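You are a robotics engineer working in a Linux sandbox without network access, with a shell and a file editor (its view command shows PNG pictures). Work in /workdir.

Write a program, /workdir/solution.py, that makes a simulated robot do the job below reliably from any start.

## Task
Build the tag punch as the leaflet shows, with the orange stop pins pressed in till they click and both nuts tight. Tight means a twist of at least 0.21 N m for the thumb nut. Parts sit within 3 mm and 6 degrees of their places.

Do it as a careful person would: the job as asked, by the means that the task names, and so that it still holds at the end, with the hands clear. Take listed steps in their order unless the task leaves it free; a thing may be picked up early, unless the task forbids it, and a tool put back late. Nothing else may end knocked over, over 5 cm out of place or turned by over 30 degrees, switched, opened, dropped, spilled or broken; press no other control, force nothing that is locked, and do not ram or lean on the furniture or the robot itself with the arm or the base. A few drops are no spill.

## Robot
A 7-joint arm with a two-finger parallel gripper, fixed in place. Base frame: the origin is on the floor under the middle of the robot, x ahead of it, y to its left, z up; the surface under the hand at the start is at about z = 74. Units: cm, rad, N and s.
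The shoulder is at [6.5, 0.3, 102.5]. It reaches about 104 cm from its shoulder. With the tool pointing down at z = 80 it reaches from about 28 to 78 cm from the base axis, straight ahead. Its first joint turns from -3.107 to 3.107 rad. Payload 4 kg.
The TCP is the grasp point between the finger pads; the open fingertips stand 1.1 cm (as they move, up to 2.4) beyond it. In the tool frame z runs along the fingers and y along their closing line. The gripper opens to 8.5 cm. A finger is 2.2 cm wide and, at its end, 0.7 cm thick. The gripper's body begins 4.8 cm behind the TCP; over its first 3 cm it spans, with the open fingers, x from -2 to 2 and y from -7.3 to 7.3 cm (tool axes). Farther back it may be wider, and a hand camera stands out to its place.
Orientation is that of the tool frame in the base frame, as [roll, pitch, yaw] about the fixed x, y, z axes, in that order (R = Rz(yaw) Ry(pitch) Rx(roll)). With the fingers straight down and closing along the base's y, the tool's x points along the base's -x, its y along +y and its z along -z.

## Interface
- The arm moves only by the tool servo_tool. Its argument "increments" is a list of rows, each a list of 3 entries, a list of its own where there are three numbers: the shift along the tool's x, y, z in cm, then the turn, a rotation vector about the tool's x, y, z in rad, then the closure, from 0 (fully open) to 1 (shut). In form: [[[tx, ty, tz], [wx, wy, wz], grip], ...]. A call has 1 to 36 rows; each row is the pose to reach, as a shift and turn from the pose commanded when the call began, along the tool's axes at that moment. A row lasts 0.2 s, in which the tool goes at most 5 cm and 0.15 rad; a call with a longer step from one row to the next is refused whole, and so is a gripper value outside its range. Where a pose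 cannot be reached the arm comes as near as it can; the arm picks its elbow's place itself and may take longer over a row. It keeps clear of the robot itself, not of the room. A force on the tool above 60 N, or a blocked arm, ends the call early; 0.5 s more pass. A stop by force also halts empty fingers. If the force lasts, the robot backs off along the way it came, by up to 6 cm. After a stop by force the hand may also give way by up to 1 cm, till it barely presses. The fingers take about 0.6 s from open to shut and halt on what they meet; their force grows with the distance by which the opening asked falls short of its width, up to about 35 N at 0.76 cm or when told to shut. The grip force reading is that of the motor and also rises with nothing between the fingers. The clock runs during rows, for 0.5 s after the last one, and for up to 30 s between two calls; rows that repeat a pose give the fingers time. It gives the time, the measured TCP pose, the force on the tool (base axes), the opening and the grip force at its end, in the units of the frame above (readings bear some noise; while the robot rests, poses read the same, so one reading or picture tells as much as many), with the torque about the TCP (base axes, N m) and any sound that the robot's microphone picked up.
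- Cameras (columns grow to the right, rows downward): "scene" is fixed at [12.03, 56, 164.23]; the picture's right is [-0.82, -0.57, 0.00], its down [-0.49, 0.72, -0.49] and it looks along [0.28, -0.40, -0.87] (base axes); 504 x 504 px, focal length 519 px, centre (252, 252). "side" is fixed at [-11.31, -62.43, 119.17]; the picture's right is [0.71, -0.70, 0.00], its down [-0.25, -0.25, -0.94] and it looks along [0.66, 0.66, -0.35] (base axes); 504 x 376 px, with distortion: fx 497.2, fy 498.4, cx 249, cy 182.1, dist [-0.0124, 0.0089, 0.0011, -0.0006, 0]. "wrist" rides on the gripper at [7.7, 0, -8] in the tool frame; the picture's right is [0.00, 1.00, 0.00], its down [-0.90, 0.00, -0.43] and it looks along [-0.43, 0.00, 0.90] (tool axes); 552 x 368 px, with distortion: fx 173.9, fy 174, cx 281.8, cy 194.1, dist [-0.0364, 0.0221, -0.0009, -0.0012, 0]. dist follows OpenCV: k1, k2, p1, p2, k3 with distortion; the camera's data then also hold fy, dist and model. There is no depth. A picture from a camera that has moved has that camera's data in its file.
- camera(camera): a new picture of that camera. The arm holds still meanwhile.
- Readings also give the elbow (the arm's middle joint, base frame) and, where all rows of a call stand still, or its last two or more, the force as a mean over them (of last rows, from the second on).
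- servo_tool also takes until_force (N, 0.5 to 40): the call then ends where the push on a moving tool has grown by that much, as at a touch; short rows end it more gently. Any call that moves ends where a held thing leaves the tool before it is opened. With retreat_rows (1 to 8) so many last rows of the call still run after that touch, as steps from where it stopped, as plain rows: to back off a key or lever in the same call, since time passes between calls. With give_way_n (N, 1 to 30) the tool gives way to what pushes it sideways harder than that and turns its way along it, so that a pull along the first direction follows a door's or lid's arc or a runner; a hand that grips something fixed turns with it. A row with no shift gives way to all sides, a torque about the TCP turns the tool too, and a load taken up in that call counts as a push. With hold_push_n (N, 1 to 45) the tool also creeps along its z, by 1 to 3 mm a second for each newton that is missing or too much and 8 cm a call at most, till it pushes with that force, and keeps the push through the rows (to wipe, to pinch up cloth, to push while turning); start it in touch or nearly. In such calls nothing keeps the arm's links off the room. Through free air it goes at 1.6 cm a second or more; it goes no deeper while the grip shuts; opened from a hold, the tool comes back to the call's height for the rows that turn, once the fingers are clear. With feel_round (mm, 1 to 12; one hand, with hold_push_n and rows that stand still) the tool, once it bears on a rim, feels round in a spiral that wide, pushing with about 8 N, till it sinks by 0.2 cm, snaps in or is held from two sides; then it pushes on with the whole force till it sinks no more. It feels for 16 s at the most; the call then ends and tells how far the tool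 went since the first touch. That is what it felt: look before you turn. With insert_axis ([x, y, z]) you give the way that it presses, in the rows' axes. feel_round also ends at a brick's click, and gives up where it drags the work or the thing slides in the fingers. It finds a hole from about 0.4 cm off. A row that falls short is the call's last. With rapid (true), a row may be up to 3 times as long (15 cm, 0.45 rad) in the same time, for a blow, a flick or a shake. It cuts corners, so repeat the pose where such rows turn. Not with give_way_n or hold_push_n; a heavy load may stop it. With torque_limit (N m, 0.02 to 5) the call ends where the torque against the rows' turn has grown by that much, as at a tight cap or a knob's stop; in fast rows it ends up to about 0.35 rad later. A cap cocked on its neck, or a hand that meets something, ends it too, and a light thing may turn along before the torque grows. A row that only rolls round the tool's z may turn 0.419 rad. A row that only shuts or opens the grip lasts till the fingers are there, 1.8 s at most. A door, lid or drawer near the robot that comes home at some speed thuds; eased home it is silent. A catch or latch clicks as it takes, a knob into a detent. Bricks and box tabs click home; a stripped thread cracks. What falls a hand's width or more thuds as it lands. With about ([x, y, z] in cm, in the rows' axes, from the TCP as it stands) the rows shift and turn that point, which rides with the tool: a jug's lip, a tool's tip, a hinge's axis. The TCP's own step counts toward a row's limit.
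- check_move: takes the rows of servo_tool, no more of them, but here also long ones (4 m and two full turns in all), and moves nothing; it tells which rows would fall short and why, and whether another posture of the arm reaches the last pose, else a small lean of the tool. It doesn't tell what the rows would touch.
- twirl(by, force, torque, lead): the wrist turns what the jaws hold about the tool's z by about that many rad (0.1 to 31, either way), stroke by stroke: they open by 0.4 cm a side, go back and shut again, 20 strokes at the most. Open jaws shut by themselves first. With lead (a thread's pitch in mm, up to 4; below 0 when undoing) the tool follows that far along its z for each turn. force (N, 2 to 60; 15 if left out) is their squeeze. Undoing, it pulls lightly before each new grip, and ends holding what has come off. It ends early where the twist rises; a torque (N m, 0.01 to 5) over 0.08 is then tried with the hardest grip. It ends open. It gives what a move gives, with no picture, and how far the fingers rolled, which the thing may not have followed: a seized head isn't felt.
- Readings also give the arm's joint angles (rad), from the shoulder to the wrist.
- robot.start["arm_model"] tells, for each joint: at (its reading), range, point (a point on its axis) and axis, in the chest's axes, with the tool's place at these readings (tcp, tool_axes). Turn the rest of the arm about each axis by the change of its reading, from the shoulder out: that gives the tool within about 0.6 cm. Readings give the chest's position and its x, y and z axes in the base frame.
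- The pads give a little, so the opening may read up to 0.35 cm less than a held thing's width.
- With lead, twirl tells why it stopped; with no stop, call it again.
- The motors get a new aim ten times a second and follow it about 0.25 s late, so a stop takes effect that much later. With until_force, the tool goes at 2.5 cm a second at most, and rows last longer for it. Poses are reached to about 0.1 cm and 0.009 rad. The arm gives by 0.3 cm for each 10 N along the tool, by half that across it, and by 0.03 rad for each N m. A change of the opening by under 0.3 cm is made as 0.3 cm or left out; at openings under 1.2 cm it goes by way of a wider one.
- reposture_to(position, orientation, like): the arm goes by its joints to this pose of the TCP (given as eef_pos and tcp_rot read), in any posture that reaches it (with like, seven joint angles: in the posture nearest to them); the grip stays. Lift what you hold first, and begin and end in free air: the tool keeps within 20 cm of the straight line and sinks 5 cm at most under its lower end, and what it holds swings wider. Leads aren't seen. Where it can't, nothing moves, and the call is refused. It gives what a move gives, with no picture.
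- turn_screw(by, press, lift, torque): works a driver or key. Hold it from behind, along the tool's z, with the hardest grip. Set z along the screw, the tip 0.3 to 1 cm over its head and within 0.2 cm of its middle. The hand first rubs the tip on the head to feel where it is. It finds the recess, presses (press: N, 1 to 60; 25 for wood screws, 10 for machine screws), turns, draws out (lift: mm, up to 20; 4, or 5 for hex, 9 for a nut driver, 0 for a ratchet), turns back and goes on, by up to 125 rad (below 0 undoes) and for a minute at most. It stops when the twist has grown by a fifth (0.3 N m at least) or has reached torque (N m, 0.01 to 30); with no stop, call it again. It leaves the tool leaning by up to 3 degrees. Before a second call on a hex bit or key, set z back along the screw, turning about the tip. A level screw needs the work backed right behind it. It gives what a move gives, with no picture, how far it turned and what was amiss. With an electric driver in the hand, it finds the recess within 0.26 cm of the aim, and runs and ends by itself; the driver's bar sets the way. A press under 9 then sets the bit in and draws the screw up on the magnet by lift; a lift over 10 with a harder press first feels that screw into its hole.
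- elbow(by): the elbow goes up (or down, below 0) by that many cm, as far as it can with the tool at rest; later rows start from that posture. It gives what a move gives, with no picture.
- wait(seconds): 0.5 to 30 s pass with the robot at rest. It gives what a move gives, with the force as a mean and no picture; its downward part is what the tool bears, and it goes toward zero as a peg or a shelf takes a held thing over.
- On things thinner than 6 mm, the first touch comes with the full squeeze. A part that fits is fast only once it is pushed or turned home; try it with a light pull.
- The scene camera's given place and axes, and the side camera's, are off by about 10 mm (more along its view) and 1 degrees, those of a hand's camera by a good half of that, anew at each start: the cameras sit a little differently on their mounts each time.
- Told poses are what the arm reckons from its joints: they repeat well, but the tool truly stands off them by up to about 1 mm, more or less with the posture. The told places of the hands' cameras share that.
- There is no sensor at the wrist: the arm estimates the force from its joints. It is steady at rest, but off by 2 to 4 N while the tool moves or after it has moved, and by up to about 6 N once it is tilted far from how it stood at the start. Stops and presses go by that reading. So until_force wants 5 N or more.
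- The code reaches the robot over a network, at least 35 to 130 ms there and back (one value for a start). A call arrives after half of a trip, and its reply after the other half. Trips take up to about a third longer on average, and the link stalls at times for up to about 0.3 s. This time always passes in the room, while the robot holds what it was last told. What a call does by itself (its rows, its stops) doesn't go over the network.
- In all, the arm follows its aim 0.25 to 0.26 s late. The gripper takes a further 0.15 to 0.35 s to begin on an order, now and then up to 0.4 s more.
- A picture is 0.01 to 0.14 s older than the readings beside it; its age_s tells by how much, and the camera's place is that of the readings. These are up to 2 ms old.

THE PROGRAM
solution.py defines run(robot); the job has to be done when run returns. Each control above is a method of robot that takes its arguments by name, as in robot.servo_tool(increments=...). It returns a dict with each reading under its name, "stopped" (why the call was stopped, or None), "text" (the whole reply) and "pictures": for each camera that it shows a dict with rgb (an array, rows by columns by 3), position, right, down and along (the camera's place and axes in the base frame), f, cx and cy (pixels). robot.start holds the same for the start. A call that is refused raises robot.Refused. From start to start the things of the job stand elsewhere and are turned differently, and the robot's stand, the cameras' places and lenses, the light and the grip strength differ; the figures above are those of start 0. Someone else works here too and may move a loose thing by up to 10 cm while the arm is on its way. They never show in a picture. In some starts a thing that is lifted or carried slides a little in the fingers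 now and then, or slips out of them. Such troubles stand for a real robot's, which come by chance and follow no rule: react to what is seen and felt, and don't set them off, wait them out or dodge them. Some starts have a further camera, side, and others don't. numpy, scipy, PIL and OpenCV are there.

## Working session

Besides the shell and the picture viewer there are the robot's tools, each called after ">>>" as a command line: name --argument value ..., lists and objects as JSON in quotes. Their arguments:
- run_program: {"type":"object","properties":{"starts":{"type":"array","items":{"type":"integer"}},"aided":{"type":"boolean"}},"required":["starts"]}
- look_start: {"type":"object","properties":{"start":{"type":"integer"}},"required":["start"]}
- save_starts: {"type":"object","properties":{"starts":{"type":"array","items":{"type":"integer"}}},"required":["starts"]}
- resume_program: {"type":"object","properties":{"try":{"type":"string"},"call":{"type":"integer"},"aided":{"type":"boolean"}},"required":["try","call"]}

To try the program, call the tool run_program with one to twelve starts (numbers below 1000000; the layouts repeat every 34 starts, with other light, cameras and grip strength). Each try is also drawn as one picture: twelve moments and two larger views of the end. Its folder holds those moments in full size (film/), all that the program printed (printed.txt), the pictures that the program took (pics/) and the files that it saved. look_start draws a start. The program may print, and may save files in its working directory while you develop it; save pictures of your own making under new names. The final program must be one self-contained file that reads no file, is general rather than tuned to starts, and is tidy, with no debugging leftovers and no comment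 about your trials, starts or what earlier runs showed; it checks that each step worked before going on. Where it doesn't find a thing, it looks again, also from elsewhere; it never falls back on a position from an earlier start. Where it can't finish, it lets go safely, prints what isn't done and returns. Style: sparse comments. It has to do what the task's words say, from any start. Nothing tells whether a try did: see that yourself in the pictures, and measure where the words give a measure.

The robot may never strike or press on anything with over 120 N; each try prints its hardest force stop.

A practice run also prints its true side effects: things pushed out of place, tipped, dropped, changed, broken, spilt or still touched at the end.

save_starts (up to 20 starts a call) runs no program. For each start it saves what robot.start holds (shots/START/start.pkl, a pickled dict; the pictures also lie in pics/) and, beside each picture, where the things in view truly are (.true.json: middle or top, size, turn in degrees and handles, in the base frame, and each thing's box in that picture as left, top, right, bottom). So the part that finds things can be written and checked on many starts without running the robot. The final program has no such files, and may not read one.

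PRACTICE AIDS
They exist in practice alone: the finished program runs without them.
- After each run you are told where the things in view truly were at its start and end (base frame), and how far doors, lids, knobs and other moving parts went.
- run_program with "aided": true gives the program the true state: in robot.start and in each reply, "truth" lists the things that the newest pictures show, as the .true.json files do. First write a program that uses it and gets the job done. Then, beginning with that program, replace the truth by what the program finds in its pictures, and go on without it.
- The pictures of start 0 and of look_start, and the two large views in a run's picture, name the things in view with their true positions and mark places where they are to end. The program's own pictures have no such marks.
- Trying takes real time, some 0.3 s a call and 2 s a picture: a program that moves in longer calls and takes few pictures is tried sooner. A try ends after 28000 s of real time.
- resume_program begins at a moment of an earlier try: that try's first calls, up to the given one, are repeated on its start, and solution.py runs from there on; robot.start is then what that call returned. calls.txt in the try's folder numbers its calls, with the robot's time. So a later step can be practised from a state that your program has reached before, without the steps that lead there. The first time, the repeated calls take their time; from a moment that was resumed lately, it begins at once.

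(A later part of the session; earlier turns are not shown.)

>>> run_program --starts '[113,114,115,116,117,118,119,120,121,122]'

```text
start 113: the program ran to its end; ended at 1322 s after 728 calls; force stops 0; side effects: none; picture: runs/043_start113/film.png
truly, at the start (base frame, cm): punch base middle [33.9, 47.4, 80.1], turned -49.0 degrees; die plate middle [5.8, 67.8, 75.6], turned 40.0 degrees; stripper plate middle [54.1, 29.1, 75.6], turned 54.0 degrees; punch plate middle [0.8, 73.8, 75.6], turned 40.0 degrees; head plate middle [64.9, 21.0, 75.3], turned 73.0 degrees; die button middle [20.6, 38.1, 74.9], turned 124.0 degrees; hole punch middle [29.2, 28.5, 76.4], turned 17.0 degrees; die button middle [42.3, 56.4, 74.9], turned 163.0 degrees; hole punch middle [50.5, 47.3, 76.4], turned -96.0 degrees; die button middle [23.6, 57.6, 74.9], turned 126.0 degrees; hole punch middle [31.1, 32.4, 76.4], turned 10.0 degrees; spacer collar middle [25.4, 41.6, 74.4], turned -73.0 degrees; rubber spring middle [11.8, 59.2, 75.2], turned 18.0 degrees; washer middle [25.2, 72.0, 75.3], turned -51.0 degrees; spacer collar middle [13.8, 47.8, 74.4], turned -25.0 degrees; rubber spring middle [16.0, 67.9, 75.2], turned 128.0 degrees
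truly, at the end (base frame, cm): punch base middle [33.9, 47.4, 80.1], turned -49.0 degrees; die plate middle [33.4, 47.0, 76.6], turned 131.0 degrees; stripper plate middle [33.4, 47.0, 78.2], turned 131.0 degrees; punch plate middle [33.4, 47.0, 81.4], turned 131.0 degrees; head plate middle [33.4, 47.0, 83.3], turned 131.0 degrees; die button middle [36.2, 43.9, 76.1], turned 166.0 degrees; hole punch middle [36.2, 43.9, 80.4], turned 56.0 degrees; die button middle [30.7, 50.2, 76.1], turned 82.0 degrees; hole punch middle [33.4, 47.0, 80.3], turned -102.0 degrees; die button middle [33.4, 47.0, 76.1], turned 103.0 degrees; hole punch middle [30.6, 50.2, 80.3], turned 53.0 degrees; spacer collar middle [28.3, 52.9, 77.4], turned -95.0 degrees; rubber spring middle [28.3, 52.9, 79.8], turned -32.0 degrees; washer middle [38.5, 41.2, 84.1], turned -68.0 degrees; spacer collar middle [38.6, 41.2, 77.4], turned -64.0 degrees; rubber spring middle [38.6, 41.2, 79.8], turned 93.0 degrees
The tag punch is built.

start 114: the program ran to its end; ended at 1457 s after 794 calls; force stops 0; side effects: none; picture: runs/043_start114/film.png
truly, at the start (base frame, cm): punch base middle [32.4, 34.7, 80.1], turned -135.0 degrees; die plate middle [12.1, 66.5, 75.6], turned 34.0 degrees; stripper plate middle [51.3, 21.8, 75.6], turned 44.0 degrees; punch plate middle [7.7, 73.0, 75.6], turned 34.0 degrees; head plate middle [67.2, 13.9, 74.6], turned 53.0 degrees; die button middle [15.9, 56.8, 74.9], turned 96.0 degrees; hole punch middle [20.4, 35.2, 76.4], turned -59.0 degrees; die button middle [12.3, 37.0, 74.9], turned -22.0 degrees; hole punch middle [48.7, 42.1, 76.4], turned -8.0 degrees; die button middle [42.3, 13.3, 74.9], turned -136.0 degrees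; hole punch middle [44.4, 46.4, 76.4], turned -84.0 degrees; spacer collar middle [8.5, 52.5, 74.4], turned -109.0 degrees; rubber spring middle [28.5, 44.8, 75.2], turned -178.0 degrees; washer middle [24.7, 62.1, 75.3], turned -63.0 degrees; spacer collar middle [14.1, 47.8, 74.4], turned -36.0 degrees; rubber spring middle [24.9, 39.7, 75.2], turned -99.0 degrees
truly, at the end (base frame, cm): punch base middle [32.4, 34.7, 80.1], turned -135.0 degrees; die plate middle [32.0, 35.1, 76.6], turned 45.0 degrees; stripper plate middle [32.0, 35.1, 78.2], turned 45.0 degrees; punch plate middle [31.9, 35.1, 81.4], turned 45.0 degrees; head plate middle [31.9, 35.1, 83.3], turned 45.0 degrees; die button middle [29.0, 32.2, 76.1], turned 79.0 degrees; hole punch middle [34.9, 38.1, 80.4], turned -45.0 degrees; die button middle [34.9, 38.0, 76.1], turned 108.0 degrees; hole punch middle [28.9, 32.2, 80.4], turned 36.0 degrees; die button middle [32.0, 35.1, 76.1], turned -44.0 degrees; hole punch middle [31.9, 35.2, 80.4], turned -9.0 degrees; spacer collar middle [26.4, 29.6, 77.4], turned -73.0 degrees; rubber spring middle [26.4, 29.6, 79.8], turned -118.0 degrees; washer middle [26.4, 29.6, 84.1], turned 14.0 degrees; spacer collar middle [37.5, 40.6, 77.4], turned 19.0 degrees; rubber spring middle [37.5, 40.6, 79.8], turned -45.0 degrees
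Setback: the thumb nut slipped out of the fingers.
The tag punch is built.

start 115: the program ran to its end; ended at 1380 s after 736 calls; force stops 0; side effects: none; picture: runs/043_start115/film.png
truly, at the start (base frame, cm): punch base middle [39.2, 48.0, 80.1], turned -42.0 degrees; die plate middle [7.1, 70.0, 75.6], turned 47.0 degrees; stripper plate middle [55.7, 25.2, 75.6], turned 31.0 degrees; punch plate middle [1.4, 75.3, 75.6], turned 47.0 degrees; head plate middle [61.7, 19.3, 75.8], turned -138.0 degrees; die button middle [27.9, 27.6, 74.9], turned -55.0 degrees; hole punch middle [23.8, 35.7, 76.4], turned -99.0 degrees; die button middle [11.0, 47.4, 74.9], turned -135.0 degrees; hole punch middle [44.9, 55.5, 76.4], turned 37.0 degrees; die button middle [16.3, 41.9, 74.9], turned 0.0 degrees; hole punch middle [55.2, 45.6, 76.4], turned 159.0 degrees; spacer collar middle [27.7, 67.7, 74.4], turned -86.0 degrees; rubber spring middle [16.2, 53.8, 75.2], turned -133.0 degrees; washer middle [19.1, 64.2, 75.3], turned -58.0 degrees; spacer collar middle [26.4, 32.4, 74.4], turned 142.0 degrees; rubber spring middle [24.2, 44.0, 75.2], turned -144.0 degrees
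truly, at the end (base frame, cm): punch base middle [39.2, 48.0, 80.1], turned -42.0 degrees; die plate middle [38.7, 47.5, 76.6], turned 138.0 degrees; stripper plate middle [38.8, 47.6, 78.2], turned 138.0 degrees; punch plate middle [38.7, 47.6, 81.4], turned 138.0 degrees; head plate middle [38.8, 47.5, 83.3], turned -42.0 degrees; die button middle [35.6, 50.3, 76.1], turned -129.0 degrees; hole punch middle [41.9, 44.7, 80.4], turned -66.0 degrees; die button middle [41.9, 44.8, 76.1], turned -101.0 degrees; hole punch middle [35.6, 50.4, 80.3], turned 70.0 degrees; die button middle [38.8, 47.6, 76.1], turned -1.0 degrees; hole punch middle [38.7, 47.6, 80.3], turned 162.0 degrees; spacer collar middle [44.6, 42.4, 77.4], turned -120.0 degrees; rubber spring middle [44.5, 42.3, 79.8], turned -160.0 degrees; washer middle [44.6, 42.3, 84.1], turned -39.0 degrees; spacer collar middle [33.0, 52.7, 77.4], turned 95.0 degrees; rubber spring middle [33.0, 52.7, 79.8], turned -172.0 degrees
The tag punch is built.

start 116: the program ran to its end; ended at 1617 s after 876 calls; force stops 0; side effects: none; picture: runs/043_start116/film.png
truly, at the start (base frame, cm): punch base middle [59.8, 7.0, 80.1], turned -91.0 degrees; die plate middle [59.1, 37.6, 75.6], turned 4.0 degrees; stripper plate middle [65.9, -24.9, 75.6], turned -9.0 degrees; punch plate middle [58.5, 45.4, 75.6], turned 4.0 degrees; head plate middle [58.7, -37.9, 75.2], turned -39.0 degrees; die button middle [43.1, 6.1, 74.9], turned 161.0 degrees; hole punch middle [68.2, 0.8, 76.4], turned 129.0 degrees; die button middle [48.4, -5.8, 74.9], turned -175.0 degrees; hole punch middle [46.6, 19.4, 76.4], turned 148.0 degrees; die button middle [45.4, 36.6, 74.9], turned 89.0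 degrees; hole punch middle [57.6, -6.1, 76.4], turned 170.0 degrees; spacer collar middle [49.1, 52.5, 74.4], turned 163.0 degrees; rubber spring middle [41.4, 28.0, 75.2], turned -165.0 degrees; washer middle [70.3, 30.5, 75.3], turned -79.0 degrees; spacer collar middle [58.6, 29.4, 74.4], turned 79.0 degrees; rubber spring middle [70.8, 6.5, 75.2], turned 51.0 degrees
truly, at the end (base frame, cm): punch base middle [59.8, 7.0, 80.1], turned -91.0 degrees; die plate middle [59.2, 7.0, 76.6], turned 89.0 degrees; stripper plate middle [59.2, 6.9, 78.2], turned 89.0 degrees; punch plate middle [59.2, 6.9, 81.4], turned 89.0 degrees; head plate middle [59.2, 7.0, 83.3], turned 89.0 degrees; die button middle [59.2, 11.1, 76.1], turned 69.0 degrees; hole punch middle [59.3, 11.1, 80.4], turned 172.0 degrees; die button middle [59.2, 7.0, 76.1], turned -134.0 degrees; hole punch middle [59.2, 2.8, 80.3], turned 164.0 degrees; die button middle [59.1, 2.8, 76.1], turned 121.0 degrees; hole punch middle [59.2, 6.9, 80.4], turned 124.0 degrees; spacer collar middle [59.1, -0.8, 77.4], turned 116.0 degrees; rubber spring middle [59.1, -0.8, 79.8], turned 150.0 degrees; spacer collar middle [59.3, 14.8, 77.4], turned 41.0 degrees; rubber spring middle [59.3, 14.7, 79.8], turned 36.0 degrees; washer middle [59.2, 14.7, 84.1], turned -96.0 degrees
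Setback: the die button is not where it was seen.
Setback: the washer is not seen in its seat.
Setback: the washer is not seen in its seat.
The tag punch is built.

start 117: the program ran to its end; ended at 1597 s after 831 calls; force stops 0; side effects: none; picture: runs/043_start117/film.png
truly, at the start (base frame, cm): punch base middle [44.9, -4.7, 80.1], turned 86.0 degrees; die plate middle [40.1, 26.8, 75.6], turned -35.0 degrees; stripper plate middle [56.9, -35.9, 75.6], turned -19.0 degrees; punch plate middle [44.6, 33.1, 75.6], turned -35.0 degrees; head plate middle [36.2, -44.2, 74.6], turned -23.0 degrees; die button middle [28.1, -4.6, 74.9], turned 14.0 degrees; hole punch middle [69.7, -29.3, 76.4], turned 55.0 degrees; die button middle [52.1, 14.3, 74.9], turned -106.0 degrees; hole punch middle [52.6, -7.1, 76.4], turned -141.0 degrees; die button middle [56.6, -14.5, 74.9], turned 133.0 degrees; hole punch middle [27.6, -15.8, 76.4], turned 145.0 degrees; spacer collar middle [59.0, 25.7, 74.4], turned 160.0 degrees; rubber spring middle [33.0, 8.2, 75.2], turned 12.0 degrees; washer middle [63.3, 8.7, 75.3], turned -114.0 degrees; spacer collar middle [32.9, -18.8, 74.4], turned 77.0 degrees; rubber spring middle [38.4, 14.0, 75.2], turned -123.0 degrees
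truly, at the end (base frame, cm): punch base middle [44.9, -4.7, 80.1], turned 86.0 degrees; die plate middle [45.5, -4.7, 76.6], turned -94.0 degrees; stripper plate middle [45.5, -4.7, 78.2], turned -94.0 degrees; punch plate middle [45.5, -4.7, 81.4], turned -94.0 degrees; head plate middle [45.5, -4.7, 83.3], turned -94.0 degrees; die button middle [45.5, -4.7, 76.1], turned -1.0 degrees; hole punch middle [45.8, -0.6, 80.4], turned 124.0 degrees; die button middle [45.8, -0.6, 76.1], turned 158.0 degrees; hole punch middle [45.3, -8.9, 80.4], turned -173.0 degrees; die button middle [45.2, -8.9, 76.1], turned -141.0 degrees; hole punch middle [45.5, -4.7, 80.4], turned 169.0 degrees; spacer collar middle [46.0, 3.0, 77.4], turned 131.0 degrees; rubber spring middle [45.0, -12.5, 79.8], turned -8.0 degrees; washer middle [46.0, 3.0, 84.1], turned -102.0 degrees; spacer collar middle [45.0, -12.5, 77.4], turned 100.0 degrees; rubber spring middle [46.0, 3.1, 79.8], turned -157.0 degrees
Setback: the spacer collar is not where it was seen.
The tag punch is built.

start 118: the program ran to its end; ended at 1836 s after 1000 calls; force stops 0; side effects: none; picture: runs/043_start118/film.png
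truly, at the start (base frame, cm): punch base middle [50.6, -1.8, 80.1], turned 171.0 degrees; die plate middle [43.1, 26.3, 75.6], turned -4.0 degrees; stripper plate middle [45.1, -32.8, 75.6], turned 10.0 degrees; punch plate middle [43.7, 34.1, 75.6], turned -4.0 degrees; head plate middle [44.2, -45.0, 75.2], turned -130.0 degrees; die button middle [34.6, 16.8, 74.9], turned 172.0 degrees; hole punch middle [63.3, -17.4, 76.4], turned 10.0 degrees; die button middle [32.9, 9.0, 74.9], turned 148.0 degrees; hole punch middle [30.9, -5.8, 76.4], turned 21.0 degrees; die button middle [35.2, -21.2, 74.9], turned -160.0 degrees; hole punch middle [36.2, -2.9, 76.4], turned -108.0 degrees; spacer collar middle [29.5, 15.7, 74.4], turned 168.0 degrees; rubber spring middle [65.4, 29.0, 75.2], turned 168.0 degrees; washer middle [55.4, 17.4, 75.3], turned -66.0 degrees; spacer collar middle [29.7, 33.4, 74.4], turned -162.0 degrees; rubber spring middle [39.0, 9.5, 75.2], turned 91.0 degrees
truly, at the end (base frame, cm): punch base middle [50.7, -1.8, 80.1], turned 171.0 degrees; die plate middle [50.8, -1.2, 76.6], turned -9.0 degrees; stripper plate middle [50.8, -1.3, 78.2], turned -9.0 degrees; punch plate middle [50.8, -1.2, 81.4], turned -9.0 degrees; head plate middle [50.7, -1.2, 83.3], turned -9.0 degrees; die button middle [50.8, -1.2, 76.1], turned -164.0 degrees; hole punch middle [46.7, -0.6, 80.3], turned 61.0 degrees; die button middle [54.9, -1.9, 76.1], turned 137.0 degrees; hole punch middle [50.8, -1.2, 80.4], turned 101.0 degrees; die button middle [46.7, -0.5, 76.1], turned -96.0 degrees; hole punch middle [54.9, -1.8, 80.4], turned -69.0 degrees; spacer collar middle [58.5, -2.5, 77.4], turned -160.0 degrees; rubber spring middle [43.1, 0.0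, 79.8], turned -158.0 degrees; washer middle [43.0, 0.0, 84.1], turned -34.0 degrees; spacer collar middle [43.0, 0.0, 77.4], turned -158.0 degrees; rubber spring middle [58.4, -2.5, 79.8], turned 141.0 degrees
Setback: the fingers met something on the way to the head plate.
Setback: the fingers met something on the way to the head plate.
Setback: the head plate is not where it was seen.
Setback: the head plate is not where it was seen.
The tag punch is built.

start 119: the program ran to its end; ended at 1587 s after 877 calls; force stops 0; side effects: none; picture: runs/043_start119/film.png
truly, at the start (base frame, cm): punch base middle [64.7, 19.9, 80.1], turned -90.0 degrees; die plate middle [53.0, 48.6, 75.6], turned 2.0 degrees; stripper plate middle [60.6, -13.6, 75.6], turned 11.0 degrees; punch plate middle [52.8, 56.4, 75.6], turned 2.0 degrees; head plate middle [63.9, -21.6, 75.8], turned 172.0 degrees; die button middle [75.5, 5.3, 74.9], turned 77.0 degrees; hole punch middle [56.1, 11.5, 76.4], turned -159.0 degrees; die button middle [50.2, 22.4, 74.9], turned -54.0 degrees; hole punch middle [48.0, 7.7, 76.4], turned 101.0 degrees; die button middle [46.7, 16.3, 74.9], turned -32.0 degrees; hole punch middle [46.7, -22.3, 76.4], turned 70.0 degrees; spacer collar middle [75.4, 48.6, 74.4], turned -81.0 degrees; rubber spring middle [65.5, 33.8, 75.2], turned -174.0 degrees; washer middle [74.0, 42.2, 75.3], turned -108.0 degrees; spacer collar middle [47.7, 26.5, 74.4], turned 0.0 degrees; rubber spring middle [55.4, 42.0, 75.2], turned 164.0 degrees
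truly, at the end (base frame, cm): punch base middle [64.7, 19.9, 80.1], turned -89.0 degrees; die plate middle [64.1, 19.9, 76.6], turned 91.0 degrees; stripper plate middle [64.2, 19.9, 78.2], turned 91.0 degrees; punch plate middle [64.2, 19.9, 81.4], turned 91.0 degrees; head plate middle [64.1, 19.9, 83.3], turned -89.0 degrees; die button middle [64.1, 19.9, 76.1], turned 90.0 degrees; hole punch middle [64.1, 24.0, 80.4], turned -128.0 degrees; die button middle [64.1, 24.1, 76.1], turned -154.0 degrees; hole punch middle [64.2, 19.8, 80.4], turned 84.0 degrees; die button middle [64.2, 15.7, 76.1], turned 27.0 degrees; hole punch middle [64.2, 15.7, 80.4], turned 146.0 degrees; spacer collar middle [64.2, 12.1, 77.4], turned 141.0 degrees; rubber spring middle [64.0, 27.7, 79.8], turned 140.0 degrees; washer middle [64.2, 12.0, 84.1], turned -106.0 degrees; spacer collar middle [64.0, 27.7, 77.4], turned -73.0 degrees; rubber spring middle [64.2, 12.1, 79.8], turned 120.0 degrees
Setback: the die button is not where it was seen.
Setback: the spacer collar is not seen in its seat.
The tag punch is built.

start 120: the program ran to its end; ended at 1343 s after 722 calls; force stops 0; side effects: none; picture: runs/043_start120/film.png
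truly, at the start (base frame, cm): punch base middle [29.7, 48.6, 80.1], turned 51.0 degrees; die plate middle [4.8, 67.2, 75.6], turned 46.0 degrees; stripper plate middle [42.5, 14.9, 75.6], turned 76.0 degrees; punch plate middle [-0.7, 72.7, 75.6], turned 46.0 degrees; head plate middle [52.2, 13.4, 75.8], turned 66.0 degrees; die button middle [28.8, 25.7, 74.9], turned 100.0 degrees; hole punch middle [39.8, 42.8, 76.4], turned 30.0 degrees; die button middle [42.1, 40.5, 74.9], turned 47.0 degrees; hole punch middle [30.4, 31.7, 76.4], turned -74.0 degrees; die button middle [24.1, 57.6, 74.9], turned -140.0 degrees; hole punch middle [44.0, 48.1, 76.4], turned 84.0 degrees; spacer collar middle [12.4, 46.2, 74.4], turned -171.0 degrees; rubber spring middle [21.0, 53.4, 75.2], turned -66.0 degrees; washer middle [25.5, 68.2, 75.3], turned -58.0 degrees; spacer collar middle [14.0, 51.6, 74.4], turned -155.0 degrees; rubber spring middle [18.9, 34.2, 75.2], turned 164.0 degrees
truly, at the end (base frame, cm): punch base middle [29.7, 48.6, 80.1], turned 51.0 degrees; die plate middle [30.1, 48.2, 76.6], turned 51.0 degrees; stripper plate middle [30.2, 48.3, 78.2], turned 51.0 degrees; punch plate middle [30.1, 48.3, 81.4], turned 51.0 degrees; head plate middle [30.1, 48.2, 83.3], turned 51.0 degrees; die button middle [32.7, 51.5, 76.1], turned -88.0 degrees; hole punch middle [27.5, 45.0, 80.4], turned 82.0 degrees; die button middle [30.1, 48.3, 76.1], turned 54.0 degrees; hole punch middle [32.7, 51.6, 80.3], turned -23.0 degrees; die button middle [27.5, 45.0, 76.1], turned -147.0 degrees; hole punch middle [30.1, 48.3, 80.4], turned 179.0 degrees; spacer collar middle [35.0, 54.4, 77.4], turned -125.0 degrees; rubber spring middle [25.2, 42.1, 79.8],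 turned 2.0 degrees; washer middle [35.0, 54.3, 84.1], turned 37.0 degrees; spacer collar middle [25.2, 42.2, 77.4], turned -79.0 degrees; rubber spring middle [35.0, 54.3, 79.8], turned -144.0 degrees
The tag punch is built.

start 121: the program ran to its end; ended at 3574 s after 2019 calls; force stops 0; side effects: none; picture: runs/043_start121/film.png
truly, at the start (base frame, cm): punch base middle [30.1, 38.2, 80.1], turned -139.0 degrees; die plate middle [6.2, 58.3, 75.6], turned 64.0 degrees; stripper plate middle [52.1, 19.1, 75.6], turned 19.0 degrees; punch plate middle [-0.9, 61.7, 75.6], turned 64.0 degrees; head plate middle [61.0, 5.4, 74.6], turned 22.0 degrees; die button middle [14.9, 41.5, 74.9], turned 34.0 degrees; hole punch middle [67.4, 33.6, 76.4], turned -173.0 degrees; die button middle [32.1, 25.5, 74.9], turned -101.0 degrees; hole punch middle [23.2, 22.8, 76.4], turned -90.0 degrees; die button middle [25.7, 45.4, 74.9], turned -159.0 degrees; hole punch middle [36.0, 28.6, 76.4], turned -73.0 degrees; spacer collar middle [26.2, 57.0, 74.4], turned 48.0 degrees; rubber spring middle [18.4, 54.8, 75.2], turned -48.0 degrees; washer middle [19.9, 65.7, 75.3], turned -16.0 degrees; spacer collar middle [13.1, 81.5, 74.4], turned -173.0 degrees; rubber spring middle [39.6, 34.2, 75.2], turned 21.0 degrees
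truly, at the end (base frame, cm): punch base middle [30.1, 38.2, 80.1], turned -139.0 degrees; die plate middle [29.7, 38.7, 76.6], turned 40.0 degrees; stripper plate middle [29.7, 38.7, 78.2], turned 41.0 degrees; punch plate middle [29.7, 38.7, 81.4], turned 41.0 degrees; head plate middle [29.7, 38.7, 83.3], turned 41.0 degrees; die button middle [26.5, 36.0, 76.1], turned 18.0 degrees; hole punch middle [29.7, 38.7, 80.4], turned -72.0 degrees; die button middle [29.7, 38.7, 76.1], turned -46.0 degrees; hole punch middle [32.8, 41.5, 80.4], turned -63.0 degrees; die button middle [32.9, 41.4, 76.1], turned -15.0 degrees; hole punch middle [26.5, 36.1, 80.4], turned -18.0 degrees; spacer collar middle [35.6, 43.8, 77.4], turned 107.0 degrees; rubber spring middle [23.8, 33.6, 79.8], turned 8.0 degrees; washer middle [23.8, 33.7, 84.1], turned 39.0 degrees; spacer collar middle [23.8, 33.6, 77.4], turned -123.0 degrees; rubber spring middle [35.6, 43.8, 79.8], turned 3.0 degrees
Setback: the die plate slipped out of the fingers.
Setback: a die plate is nowhere to be seen.
Setback: no die plate lies where the fingers can take it.
Setback: the stripper plate slipped out of the fingers.
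Setback: the arm stopped short of its aim.
Setback: a hole punch is nowhere to be seen.
Setback: no hole punch lies where the fingers can take it.
Setback: no hole punch lies where the fingers can take it.
Setback: the hole punch is not where it was seen.
The tag punch is built.

start 122: the program ran to its end; ended at 2133 s after 1211 calls; force stops 0; side effects: none; picture: runs/043_start122/film.png
truly, at the start (base frame, cm): punch base middle [36.3, 32.5, 80.1], turned 140.0 degrees; die plate middle [12.9, 55.7, 75.6], turned 24.0 degrees; stripper plate middle [53.6, 17.0, 75.6], turned 38.0 degrees; punch plate middle [9.7, 62.8, 75.6], turned 24.0 degrees; head plate middle [64.5, 7.1, 75.2], turned 2.0 degrees; die button middle [36.0, 56.6, 74.9], turned -142.0 degrees; hole punch middle [27.9, 28.8, 76.4], turned 35.0 degrees; die button middle [48.7, 43.3, 74.9], turned 9.0 degrees; hole punch middle [22.3, 25.6, 76.4], turned 68.0 degrees; die button middle [29.4, 48.7, 74.9], turned -40.0 degrees; hole punch middle [42.5, 15.4, 77.0], turned -1.0 degrees; spacer collar middle [40.1, 50.1, 74.4], turned 174.0 degrees; rubber spring middle [45.9, 37.3, 75.2], turned 46.0 degrees; washer middle [25.5, 63.8, 75.3], turned -36.0 degrees; spacer collar middle [23.8, 30.2, 74.4], turned 73.0 degrees; rubber spring middle [7.6, 40.4, 75.2], turned 15.0 degrees
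truly, at the end (base frame, cm): punch base middle [36.2, 32.5, 80.1], turned 140.0 degrees; die plate middle [36.6, 33.0, 76.6], turned -40.0 degrees; stripper plate middle [36.6, 33.0, 78.2], turned -40.0 degrees; punch plate middle [36.6, 33.0, 81.4], turned -40.0 degrees; head plate middle [36.6, 33.0, 83.3], turned -40.0 degrees; die button middle [33.4, 35.6, 76.1], turned 100.0 degrees; hole punch middle [39.8, 30.3, 80.4], turned -21.0 degrees; die button middle [36.6, 33.0, 76.1], turned -36.0 degrees; hole punch middle [36.7, 33.0, 80.4], turned 59.0 degrees; die button middle [39.8, 30.3, 76.1], turned 24.0 degrees; hole punch middle [33.4, 35.6, 80.4], turned 80.0 degrees; spacer collar middle [30.7, 38.0, 77.4], turned 157.0 degrees; rubber spring middle [42.6, 28.0, 79.8], turned 51.0 degrees; washer middle [30.7, 38.0, 84.1], turned -50.0 degrees; spacer collar middle [42.6, 27.9, 77.4], turned 98.0 degrees; rubber spring middle [30.7, 38.0, 79.8], turned -25.0 degrees
Setback: the die button is not where it was seen.
Setback: the hole punch did not go in.
Setback: no hole punch lies where the fingers can take it.
Setback: the hole punch is not where it was seen.
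The tag punch is built.
```

```bash
cd /workdir && ls runs/043_start116 runs/043_start116/film && ls runs/043_start116/pics | tail -6 && tail -12 runs/043_start116/calls.txt | cut -c1-250 && cat runs/043_start116/printed.txt
```

```text
runs/043_start116:
calls.txt
film
film.png
pics
printed.txt
solution.py

runs/043_start116/film:
00_0s.png
01_34s.png
02_108s.png
03_152s.png
04_255s.png
05_356s.png
06_551s.png
07_756s.png
08_934s.png
09_1095s.png
10_1440s.png
11_1617s.png
912_wrist.json
912_wrist.png
921_wrist.json
921_wrist.png
930_wrist.json
930_wrist.png
865 1589.3 s servo_tool
866 1590.8 s servo_tool
867 1591.6 s servo_tool
868 1594.2 s servo_tool
869 1595.3 s wait
870 1595.4 s camera
871 1596.7 s servo_tool
872 1598.9 s servo_tool
873 1611.7 s twirl
874 1612.9 s servo_tool
875 1614.5 s servo_tool
876 1616.5 s servo_tool
Setback: the die button is not where it was seen.
Setback: the washer is not seen in its seat.
Setback: the washer is not seen in its seat.
The tag punch is built.
```

View /workdir/runs/043_start116/film.png

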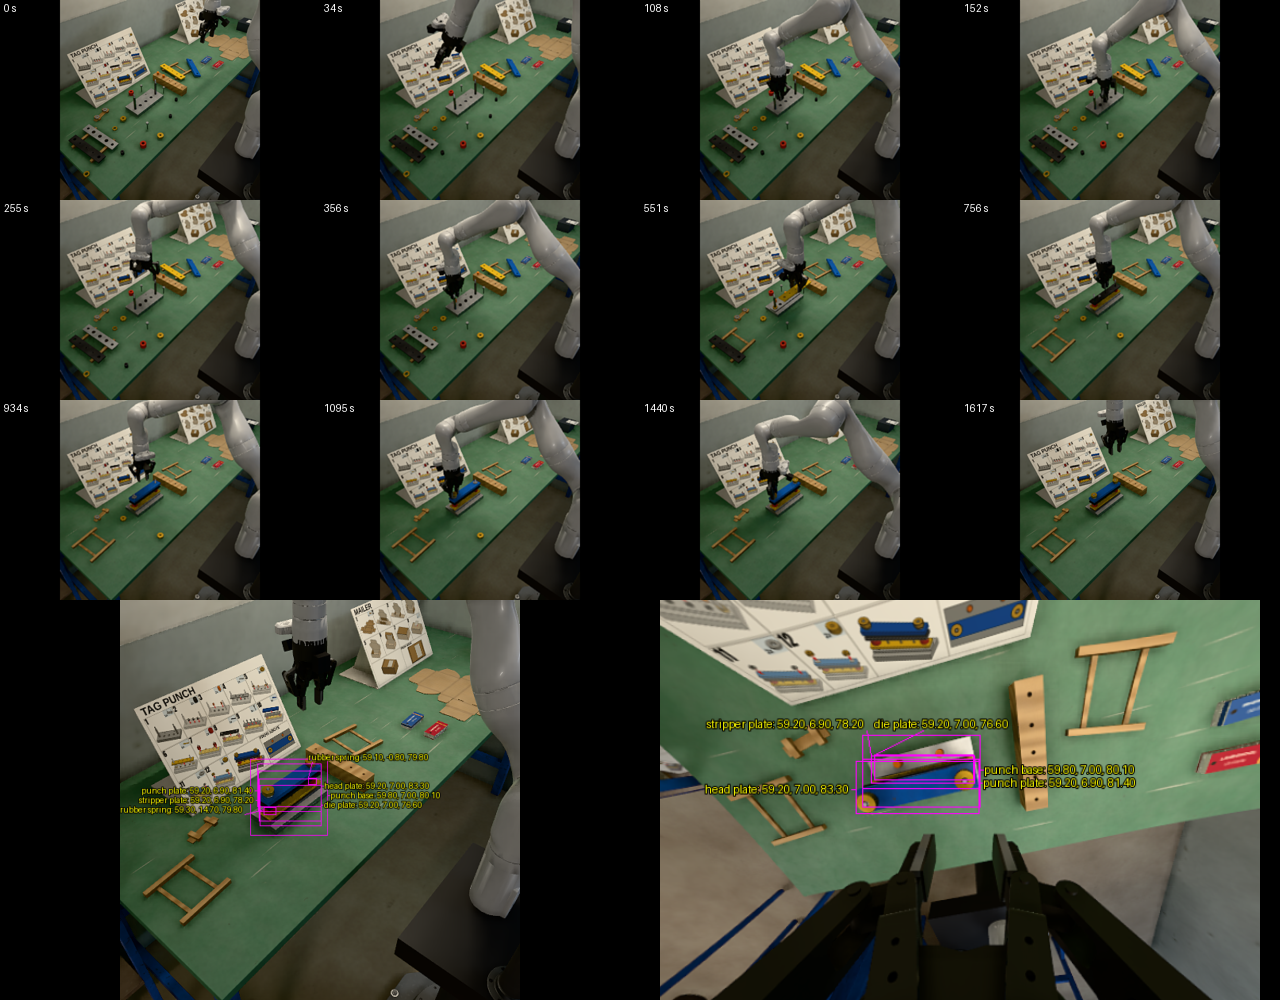

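```bash
cd /workdir && cat runs/043_start116/pics/930_wrist.json | head -c 900; echo; sed -n 75,176p src/30_vision.py; cat xt.py | head -40
```

```text
{"position": [66.81, -0.99, 97.43], "right": [-0.0124, -0.9999, -0.0029], "down": [-0.902, 0.01, 0.4316], "along": [-0.4315, 0.008, -0.9021], "f": 173.9, "cx": 281.8, "cy": 194.1, "fy": 174.0, "dist": [-0.0364, 0.0221, -0.0009, -0.0012, 0], "model": "radial", "age_s": 0.068}
        return sample(self.colours[colour], pixels) / np.float32(255)

    def clear_of(self, solids, covers=()):
        """A layer that is 1 where neither the fingers nor these solids show; the covers may hide them."""
        height, width = self.light.shape[:2]
        pixels = np.stack(np.meshgrid(np.arange(1.5, width, 4), np.arange(1.5, height, 4)), -1)
        rays = np.dstack([(pixels - self.centre) / self.focus, np.ones(pixels.shape[:2])])
        ends = self.eye.at(200 * rays).reshape(-1, 3)
        clear = free_way(ends, self.eye.p, self.fingers + list(solids), 0.3) >= free_way(ends, self.eye.p, covers, 0)
        clear = cv2.resize(clear.reshape(pixels.shape[:2]).astype(np.float32), (width, height))
        return cv2.erode((clear > 0.9).astype(np.float32), np.ones((5, 5)))

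    def edges(self, kind, pose, others):
        """The visible edge points of a part, and their normals in the picture."""
        if kind is PUNCH and pose.tilt > 1:
            kind, pose = GLINT, pose.raised(0.16)
        eye = self.eye.p
        points, tangents = kind.edges(pose.local(eye))
        points, tangents = pose.at(points), tangents @ pose.R.T
        pixels = self.project(points)
        shown = self.inside(pixels, 5) & ~hidden(points, eye, self.fingers, 0.1) & ~hidden(points, eye, others, -0.02)
        along = unit(self.project(points + 0.01 * tangents) - pixels)
        return points[shown], (along[:, ::-1] * (1, -1))[shown]

    def nearest_edges(self, pixels, normals, reach):
        """Offsets along the normals to the best edge within reach, and its contrast."""
        steps = np.arange(-reach - 1, reach + 1.01, 0.25)
        profile = sample(self.light, pixels[:, None] + steps[:, None] * normals[:, None], cv2.INTER_CUBIC)
        profile *= 116 / (np.abs(profile).mean(1, keepdims=True) + 0.004) ** 0.55
        slope = np.linalg.norm(profile[:, 4:] - profile[:, :-4], axis=2)
        before, here, after, offsets = slope[:, :-4], slope[:, 2:-2], slope[:, 4:], steps[4:-4]
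        peaks = here * (here >= slope[:, 1:-3]) * (here >= slope[:, 3:-1])
        best = np.arange(len(pixels)), np.argmax(np.sqrt(peaks) * np.exp(-0.5 * (offsets / reach) ** 2), 1)
        bend = np.minimum(before[best] - 2 * here[best] + after[best], -1e-6)
        return offsets[best[1]] + 0.5 * np.clip(0.5 * (before[best] - after[best]) / bend, -1, 1), peaks[best]


def nudged(pose, step):
    return pose * Pose(step[:3], turn(step[3:6]))


def align(kind, pose, views, spans, others=()):
    """Shifts a part, by up to these spans on its own axes, to where its edges match the pictures best."""
    steps = [np.linspace(-span, span, 2 * int(span / 0.1) + 1) for span in spans]
    shifts = np.stack(np.meshgrid(*steps), -1).reshape(-1, 3) @ pose.R.T
    score = np.zeros(len(shifts))
    for view in views:
        points, normals = view.edges(kind, pose, others)
        if len(points):
            pixels = view.project(points + shifts[:, None])
            ahead, behind = (255 * sample(view.light, pixels + by * normals) ** (1 / 2.2) for by in (0.7, -0.7))
            score += np.sqrt(np.minimum(np.linalg.norm(ahead - behind, axis=2), 60)).sum(1)
    return pose.moved(shifts[np.argmax(score)])


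def likeness(kind, pose, views, others):
    """The share of the part's body that shows its colour."""
    points = pose.at(kind.centre + 0.7 * (kind.body.skin(0.8) - kind.centre))
    shades = []
    for view in views:
        pixels = view.project(points)
        shown = view.inside(pixels) & ~hidden(points, view.eye.p, view.fingers + others, -0.02)
        shades += list(view.shade(pixels[None], kind.colour)[0, shown])
    return float(np.mean(shades)) if shades else 0.0


def fit(kind, pose, views, slack, others=(), reaches=(3, 2, 1.5, 1.5), pivot=(0, 0, 0), calibrate=False):
    """Fits a part's edges to the pictures. slack is how far it may shift and turn about pivot, on its own axes.

    Gives the pose and the share of its edges that the pictures bear out."""
    camera, hinge = views[0].camera, Pose(pivot)
    scale = np.r_[slack, [1.0] * 3 + [0.03] * 3 if calibrate else []]
    start, mount, state, support = pose * hinge, camera.mount, np.zeros(len(scale)), 0.0

    def poses(x):
        x = x * scale
        return nudged(start, x) * hinge.inverse(), nudged(mount, x[6:]) if calibrate else mount

    for reach in reaches:
        pose, camera.mount = poses(state)
        varied = [poses(state + 1e-3 * axis) for axis in np.eye(len(scale))]
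        rows = []
        for view in views:
            points, normals = view.edges(kind, pose, others)
            if len(points):
                pixels, own = view.project(points), pose.local(points)
                slopes = [((view.pixels((view.told * m).local(p.at(own))) - pixels) * normals).sum(1) / 1e-3
                          for p, m in varied]
                rows.append(np.column_stack([*view.nearest_edges(pixels, normals, reach), *slopes]))
        if sum(map(len, rows)) < 8:
            return pose, 0.0
        rows = np.vstack(rows)
        offsets, contrast, slopes = rows[:, 0], rows[:, 1], rows[:, 2:]
        step = np.zeros(len(scale))
        for _ in range(6):
            miss = offsets - slopes @ step
            weight = np.clip((contrast - 5) / 25, 0, 1) / (1 + (miss / (reach / 5)) ** 2) / 0.4 ** 2
            step = np.linalg.solve(slopes.T * weight @ slopes + np.eye(len(scale)), slopes.T * weight @ offsets - state)
        state = state + step
        support = float(np.mean((np.abs(offsets - slopes @ step) < 0.7) & (contrast > 9)))
    pose, camera.mount = poses(state)
    return pose, support
import glob,pickle,sys,types
for _f in sorted(glob.glob('/workdir/src/[1-8]*.py')): exec(compile(open(_f).read(),_f,'exec'))
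sys.path.insert(0,'/workdir')
note=print
View.image = property(lambda v: 255 * v.light ** (1 / 2.2))
def snap(*a): pass
np.set_printoptions(precision=3,suppress=True,linewidth=170)
def extra(L):
    return [l[:200] for l in L['text'].split('\n') if l.split(':')[0] not in ('t','eef_pos','tcp_rot','wrist_force','ft_torque','opening','gripper_force','joint angles','elbow','chest position','chest axes') and not l.startswith('joints allow')]
def fake_camera(start):
    if not isinstance(start,dict): start=pickle.load(open(f'/workdir/shots/{start}/start.pkl','rb'))
    r=types.SimpleNamespace(start=start); c=Camera(r,Arm(r)); c.hands=[Pose((7.72,-.007,-7.966),np.array([[0,1,0],[-.9026,0,-.4305],[-.4305,0,.9026]]).T).inverse()]; return c
def overlay(view,items,others=(),size=420,pad=10):
    U=[view.project(view.edges(k,p,others)[0]) for k,p in items]; u=np.vstack(U)
    if not len(u): return np.zeros((50,50,3),np.uint8)
    lo=np.clip(u.min(0)-pad,0,None).astype(int); hi=np.minimum(u.max(0)+pad,[552,368]).astype(int)
    S=min(12,size/max(hi-lo))
    im=np.clip(255*(view.image[lo[1]:hi[1],lo[0]:hi[0],::-1]/255)**.8,0,255).astype(np.uint8)
    im=cv2.resize(im,None,fx=S,fy=S,interpolation=cv2.INTER_CUBIC)
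    for w in (u-lo+.5)*S: cv2.circle(im,(int(w[0]),int(w[1])),1,(255,0,255),-1)
    return im
def show(ims,cols=4,out='/workdir/v/o.png',labels=None):
    import mont; mont.mont(ims,out,cols,1,labels)
import replay as _rp
_cache={}
def KIND(name): return next(v for v in globals().values() if isinstance(v,Kind) and v.name==name)
def load_run(run):
    if run not in _cache: _cache[run]=(_rp.Fake(run),pickle.load(open((glob.glob(f'/workdir/runs/{run}/states.pkl')+[f'/workdir/v/st_{run}.pkl'])[0],'rb')))
    return _cache[run]
def moment(run,n,camera=None):
    """view, bench, held as they were when picture n (1-based call) was taken"""
    f,st=load_run(run); e=st[n]
    if camera is None: camera=fake_camera(f.start); camera.hands=[Pose(*e['to_hand'])]; camera.mount=Pose(*e['mount'])
    held=e['held'] and Thing(KIND(e['held'][0]),Pose(*e['held'][1]))
    v=View(f.reply(n-1)['pictures']['wrist'],camera,e['opening']); v.n=n; v.load=[s.placed(v.hand) for s in held.solids] if held else []
    b=Bench(); b.outline=e['outline']; b.clutter=e['clutter']
    if e['base']: b.base=Thing(BASE,Pose(*e['base'])); b.leaflet=Thing(LEAFLET,Pose(*e['leaflet']))
    b.fitted=[Thing(KIND(k),Pose(*p)) for k,p in e['fitted']]; b.loose=[Thing(KIND(k),Pose(*p)) for k,p in e['loose']]
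    return v,b,held
```

```bash
cd /workdir && python3 - <<'E'
import cv2,numpy as np
rows=[]
ims=[]
for s in range(113,123):
    im=cv2.imread(f'runs/043_start{s}/film.png')[600:1000,660:1260]
    cv2.putText(im,str(s),(5,390),0,.8,(0,255,255),2); ims.append(cv2.resize(im,(480,320),interpolation=cv2.INTER_AREA))
ims+= [np.zeros_like(ims[0])]*2
cv2.imwrite('v/o.png',np.vstack([np.hstack(ims[i:i+4]) for i in (0,4,8)]))
E
```

```text
(no output)
```

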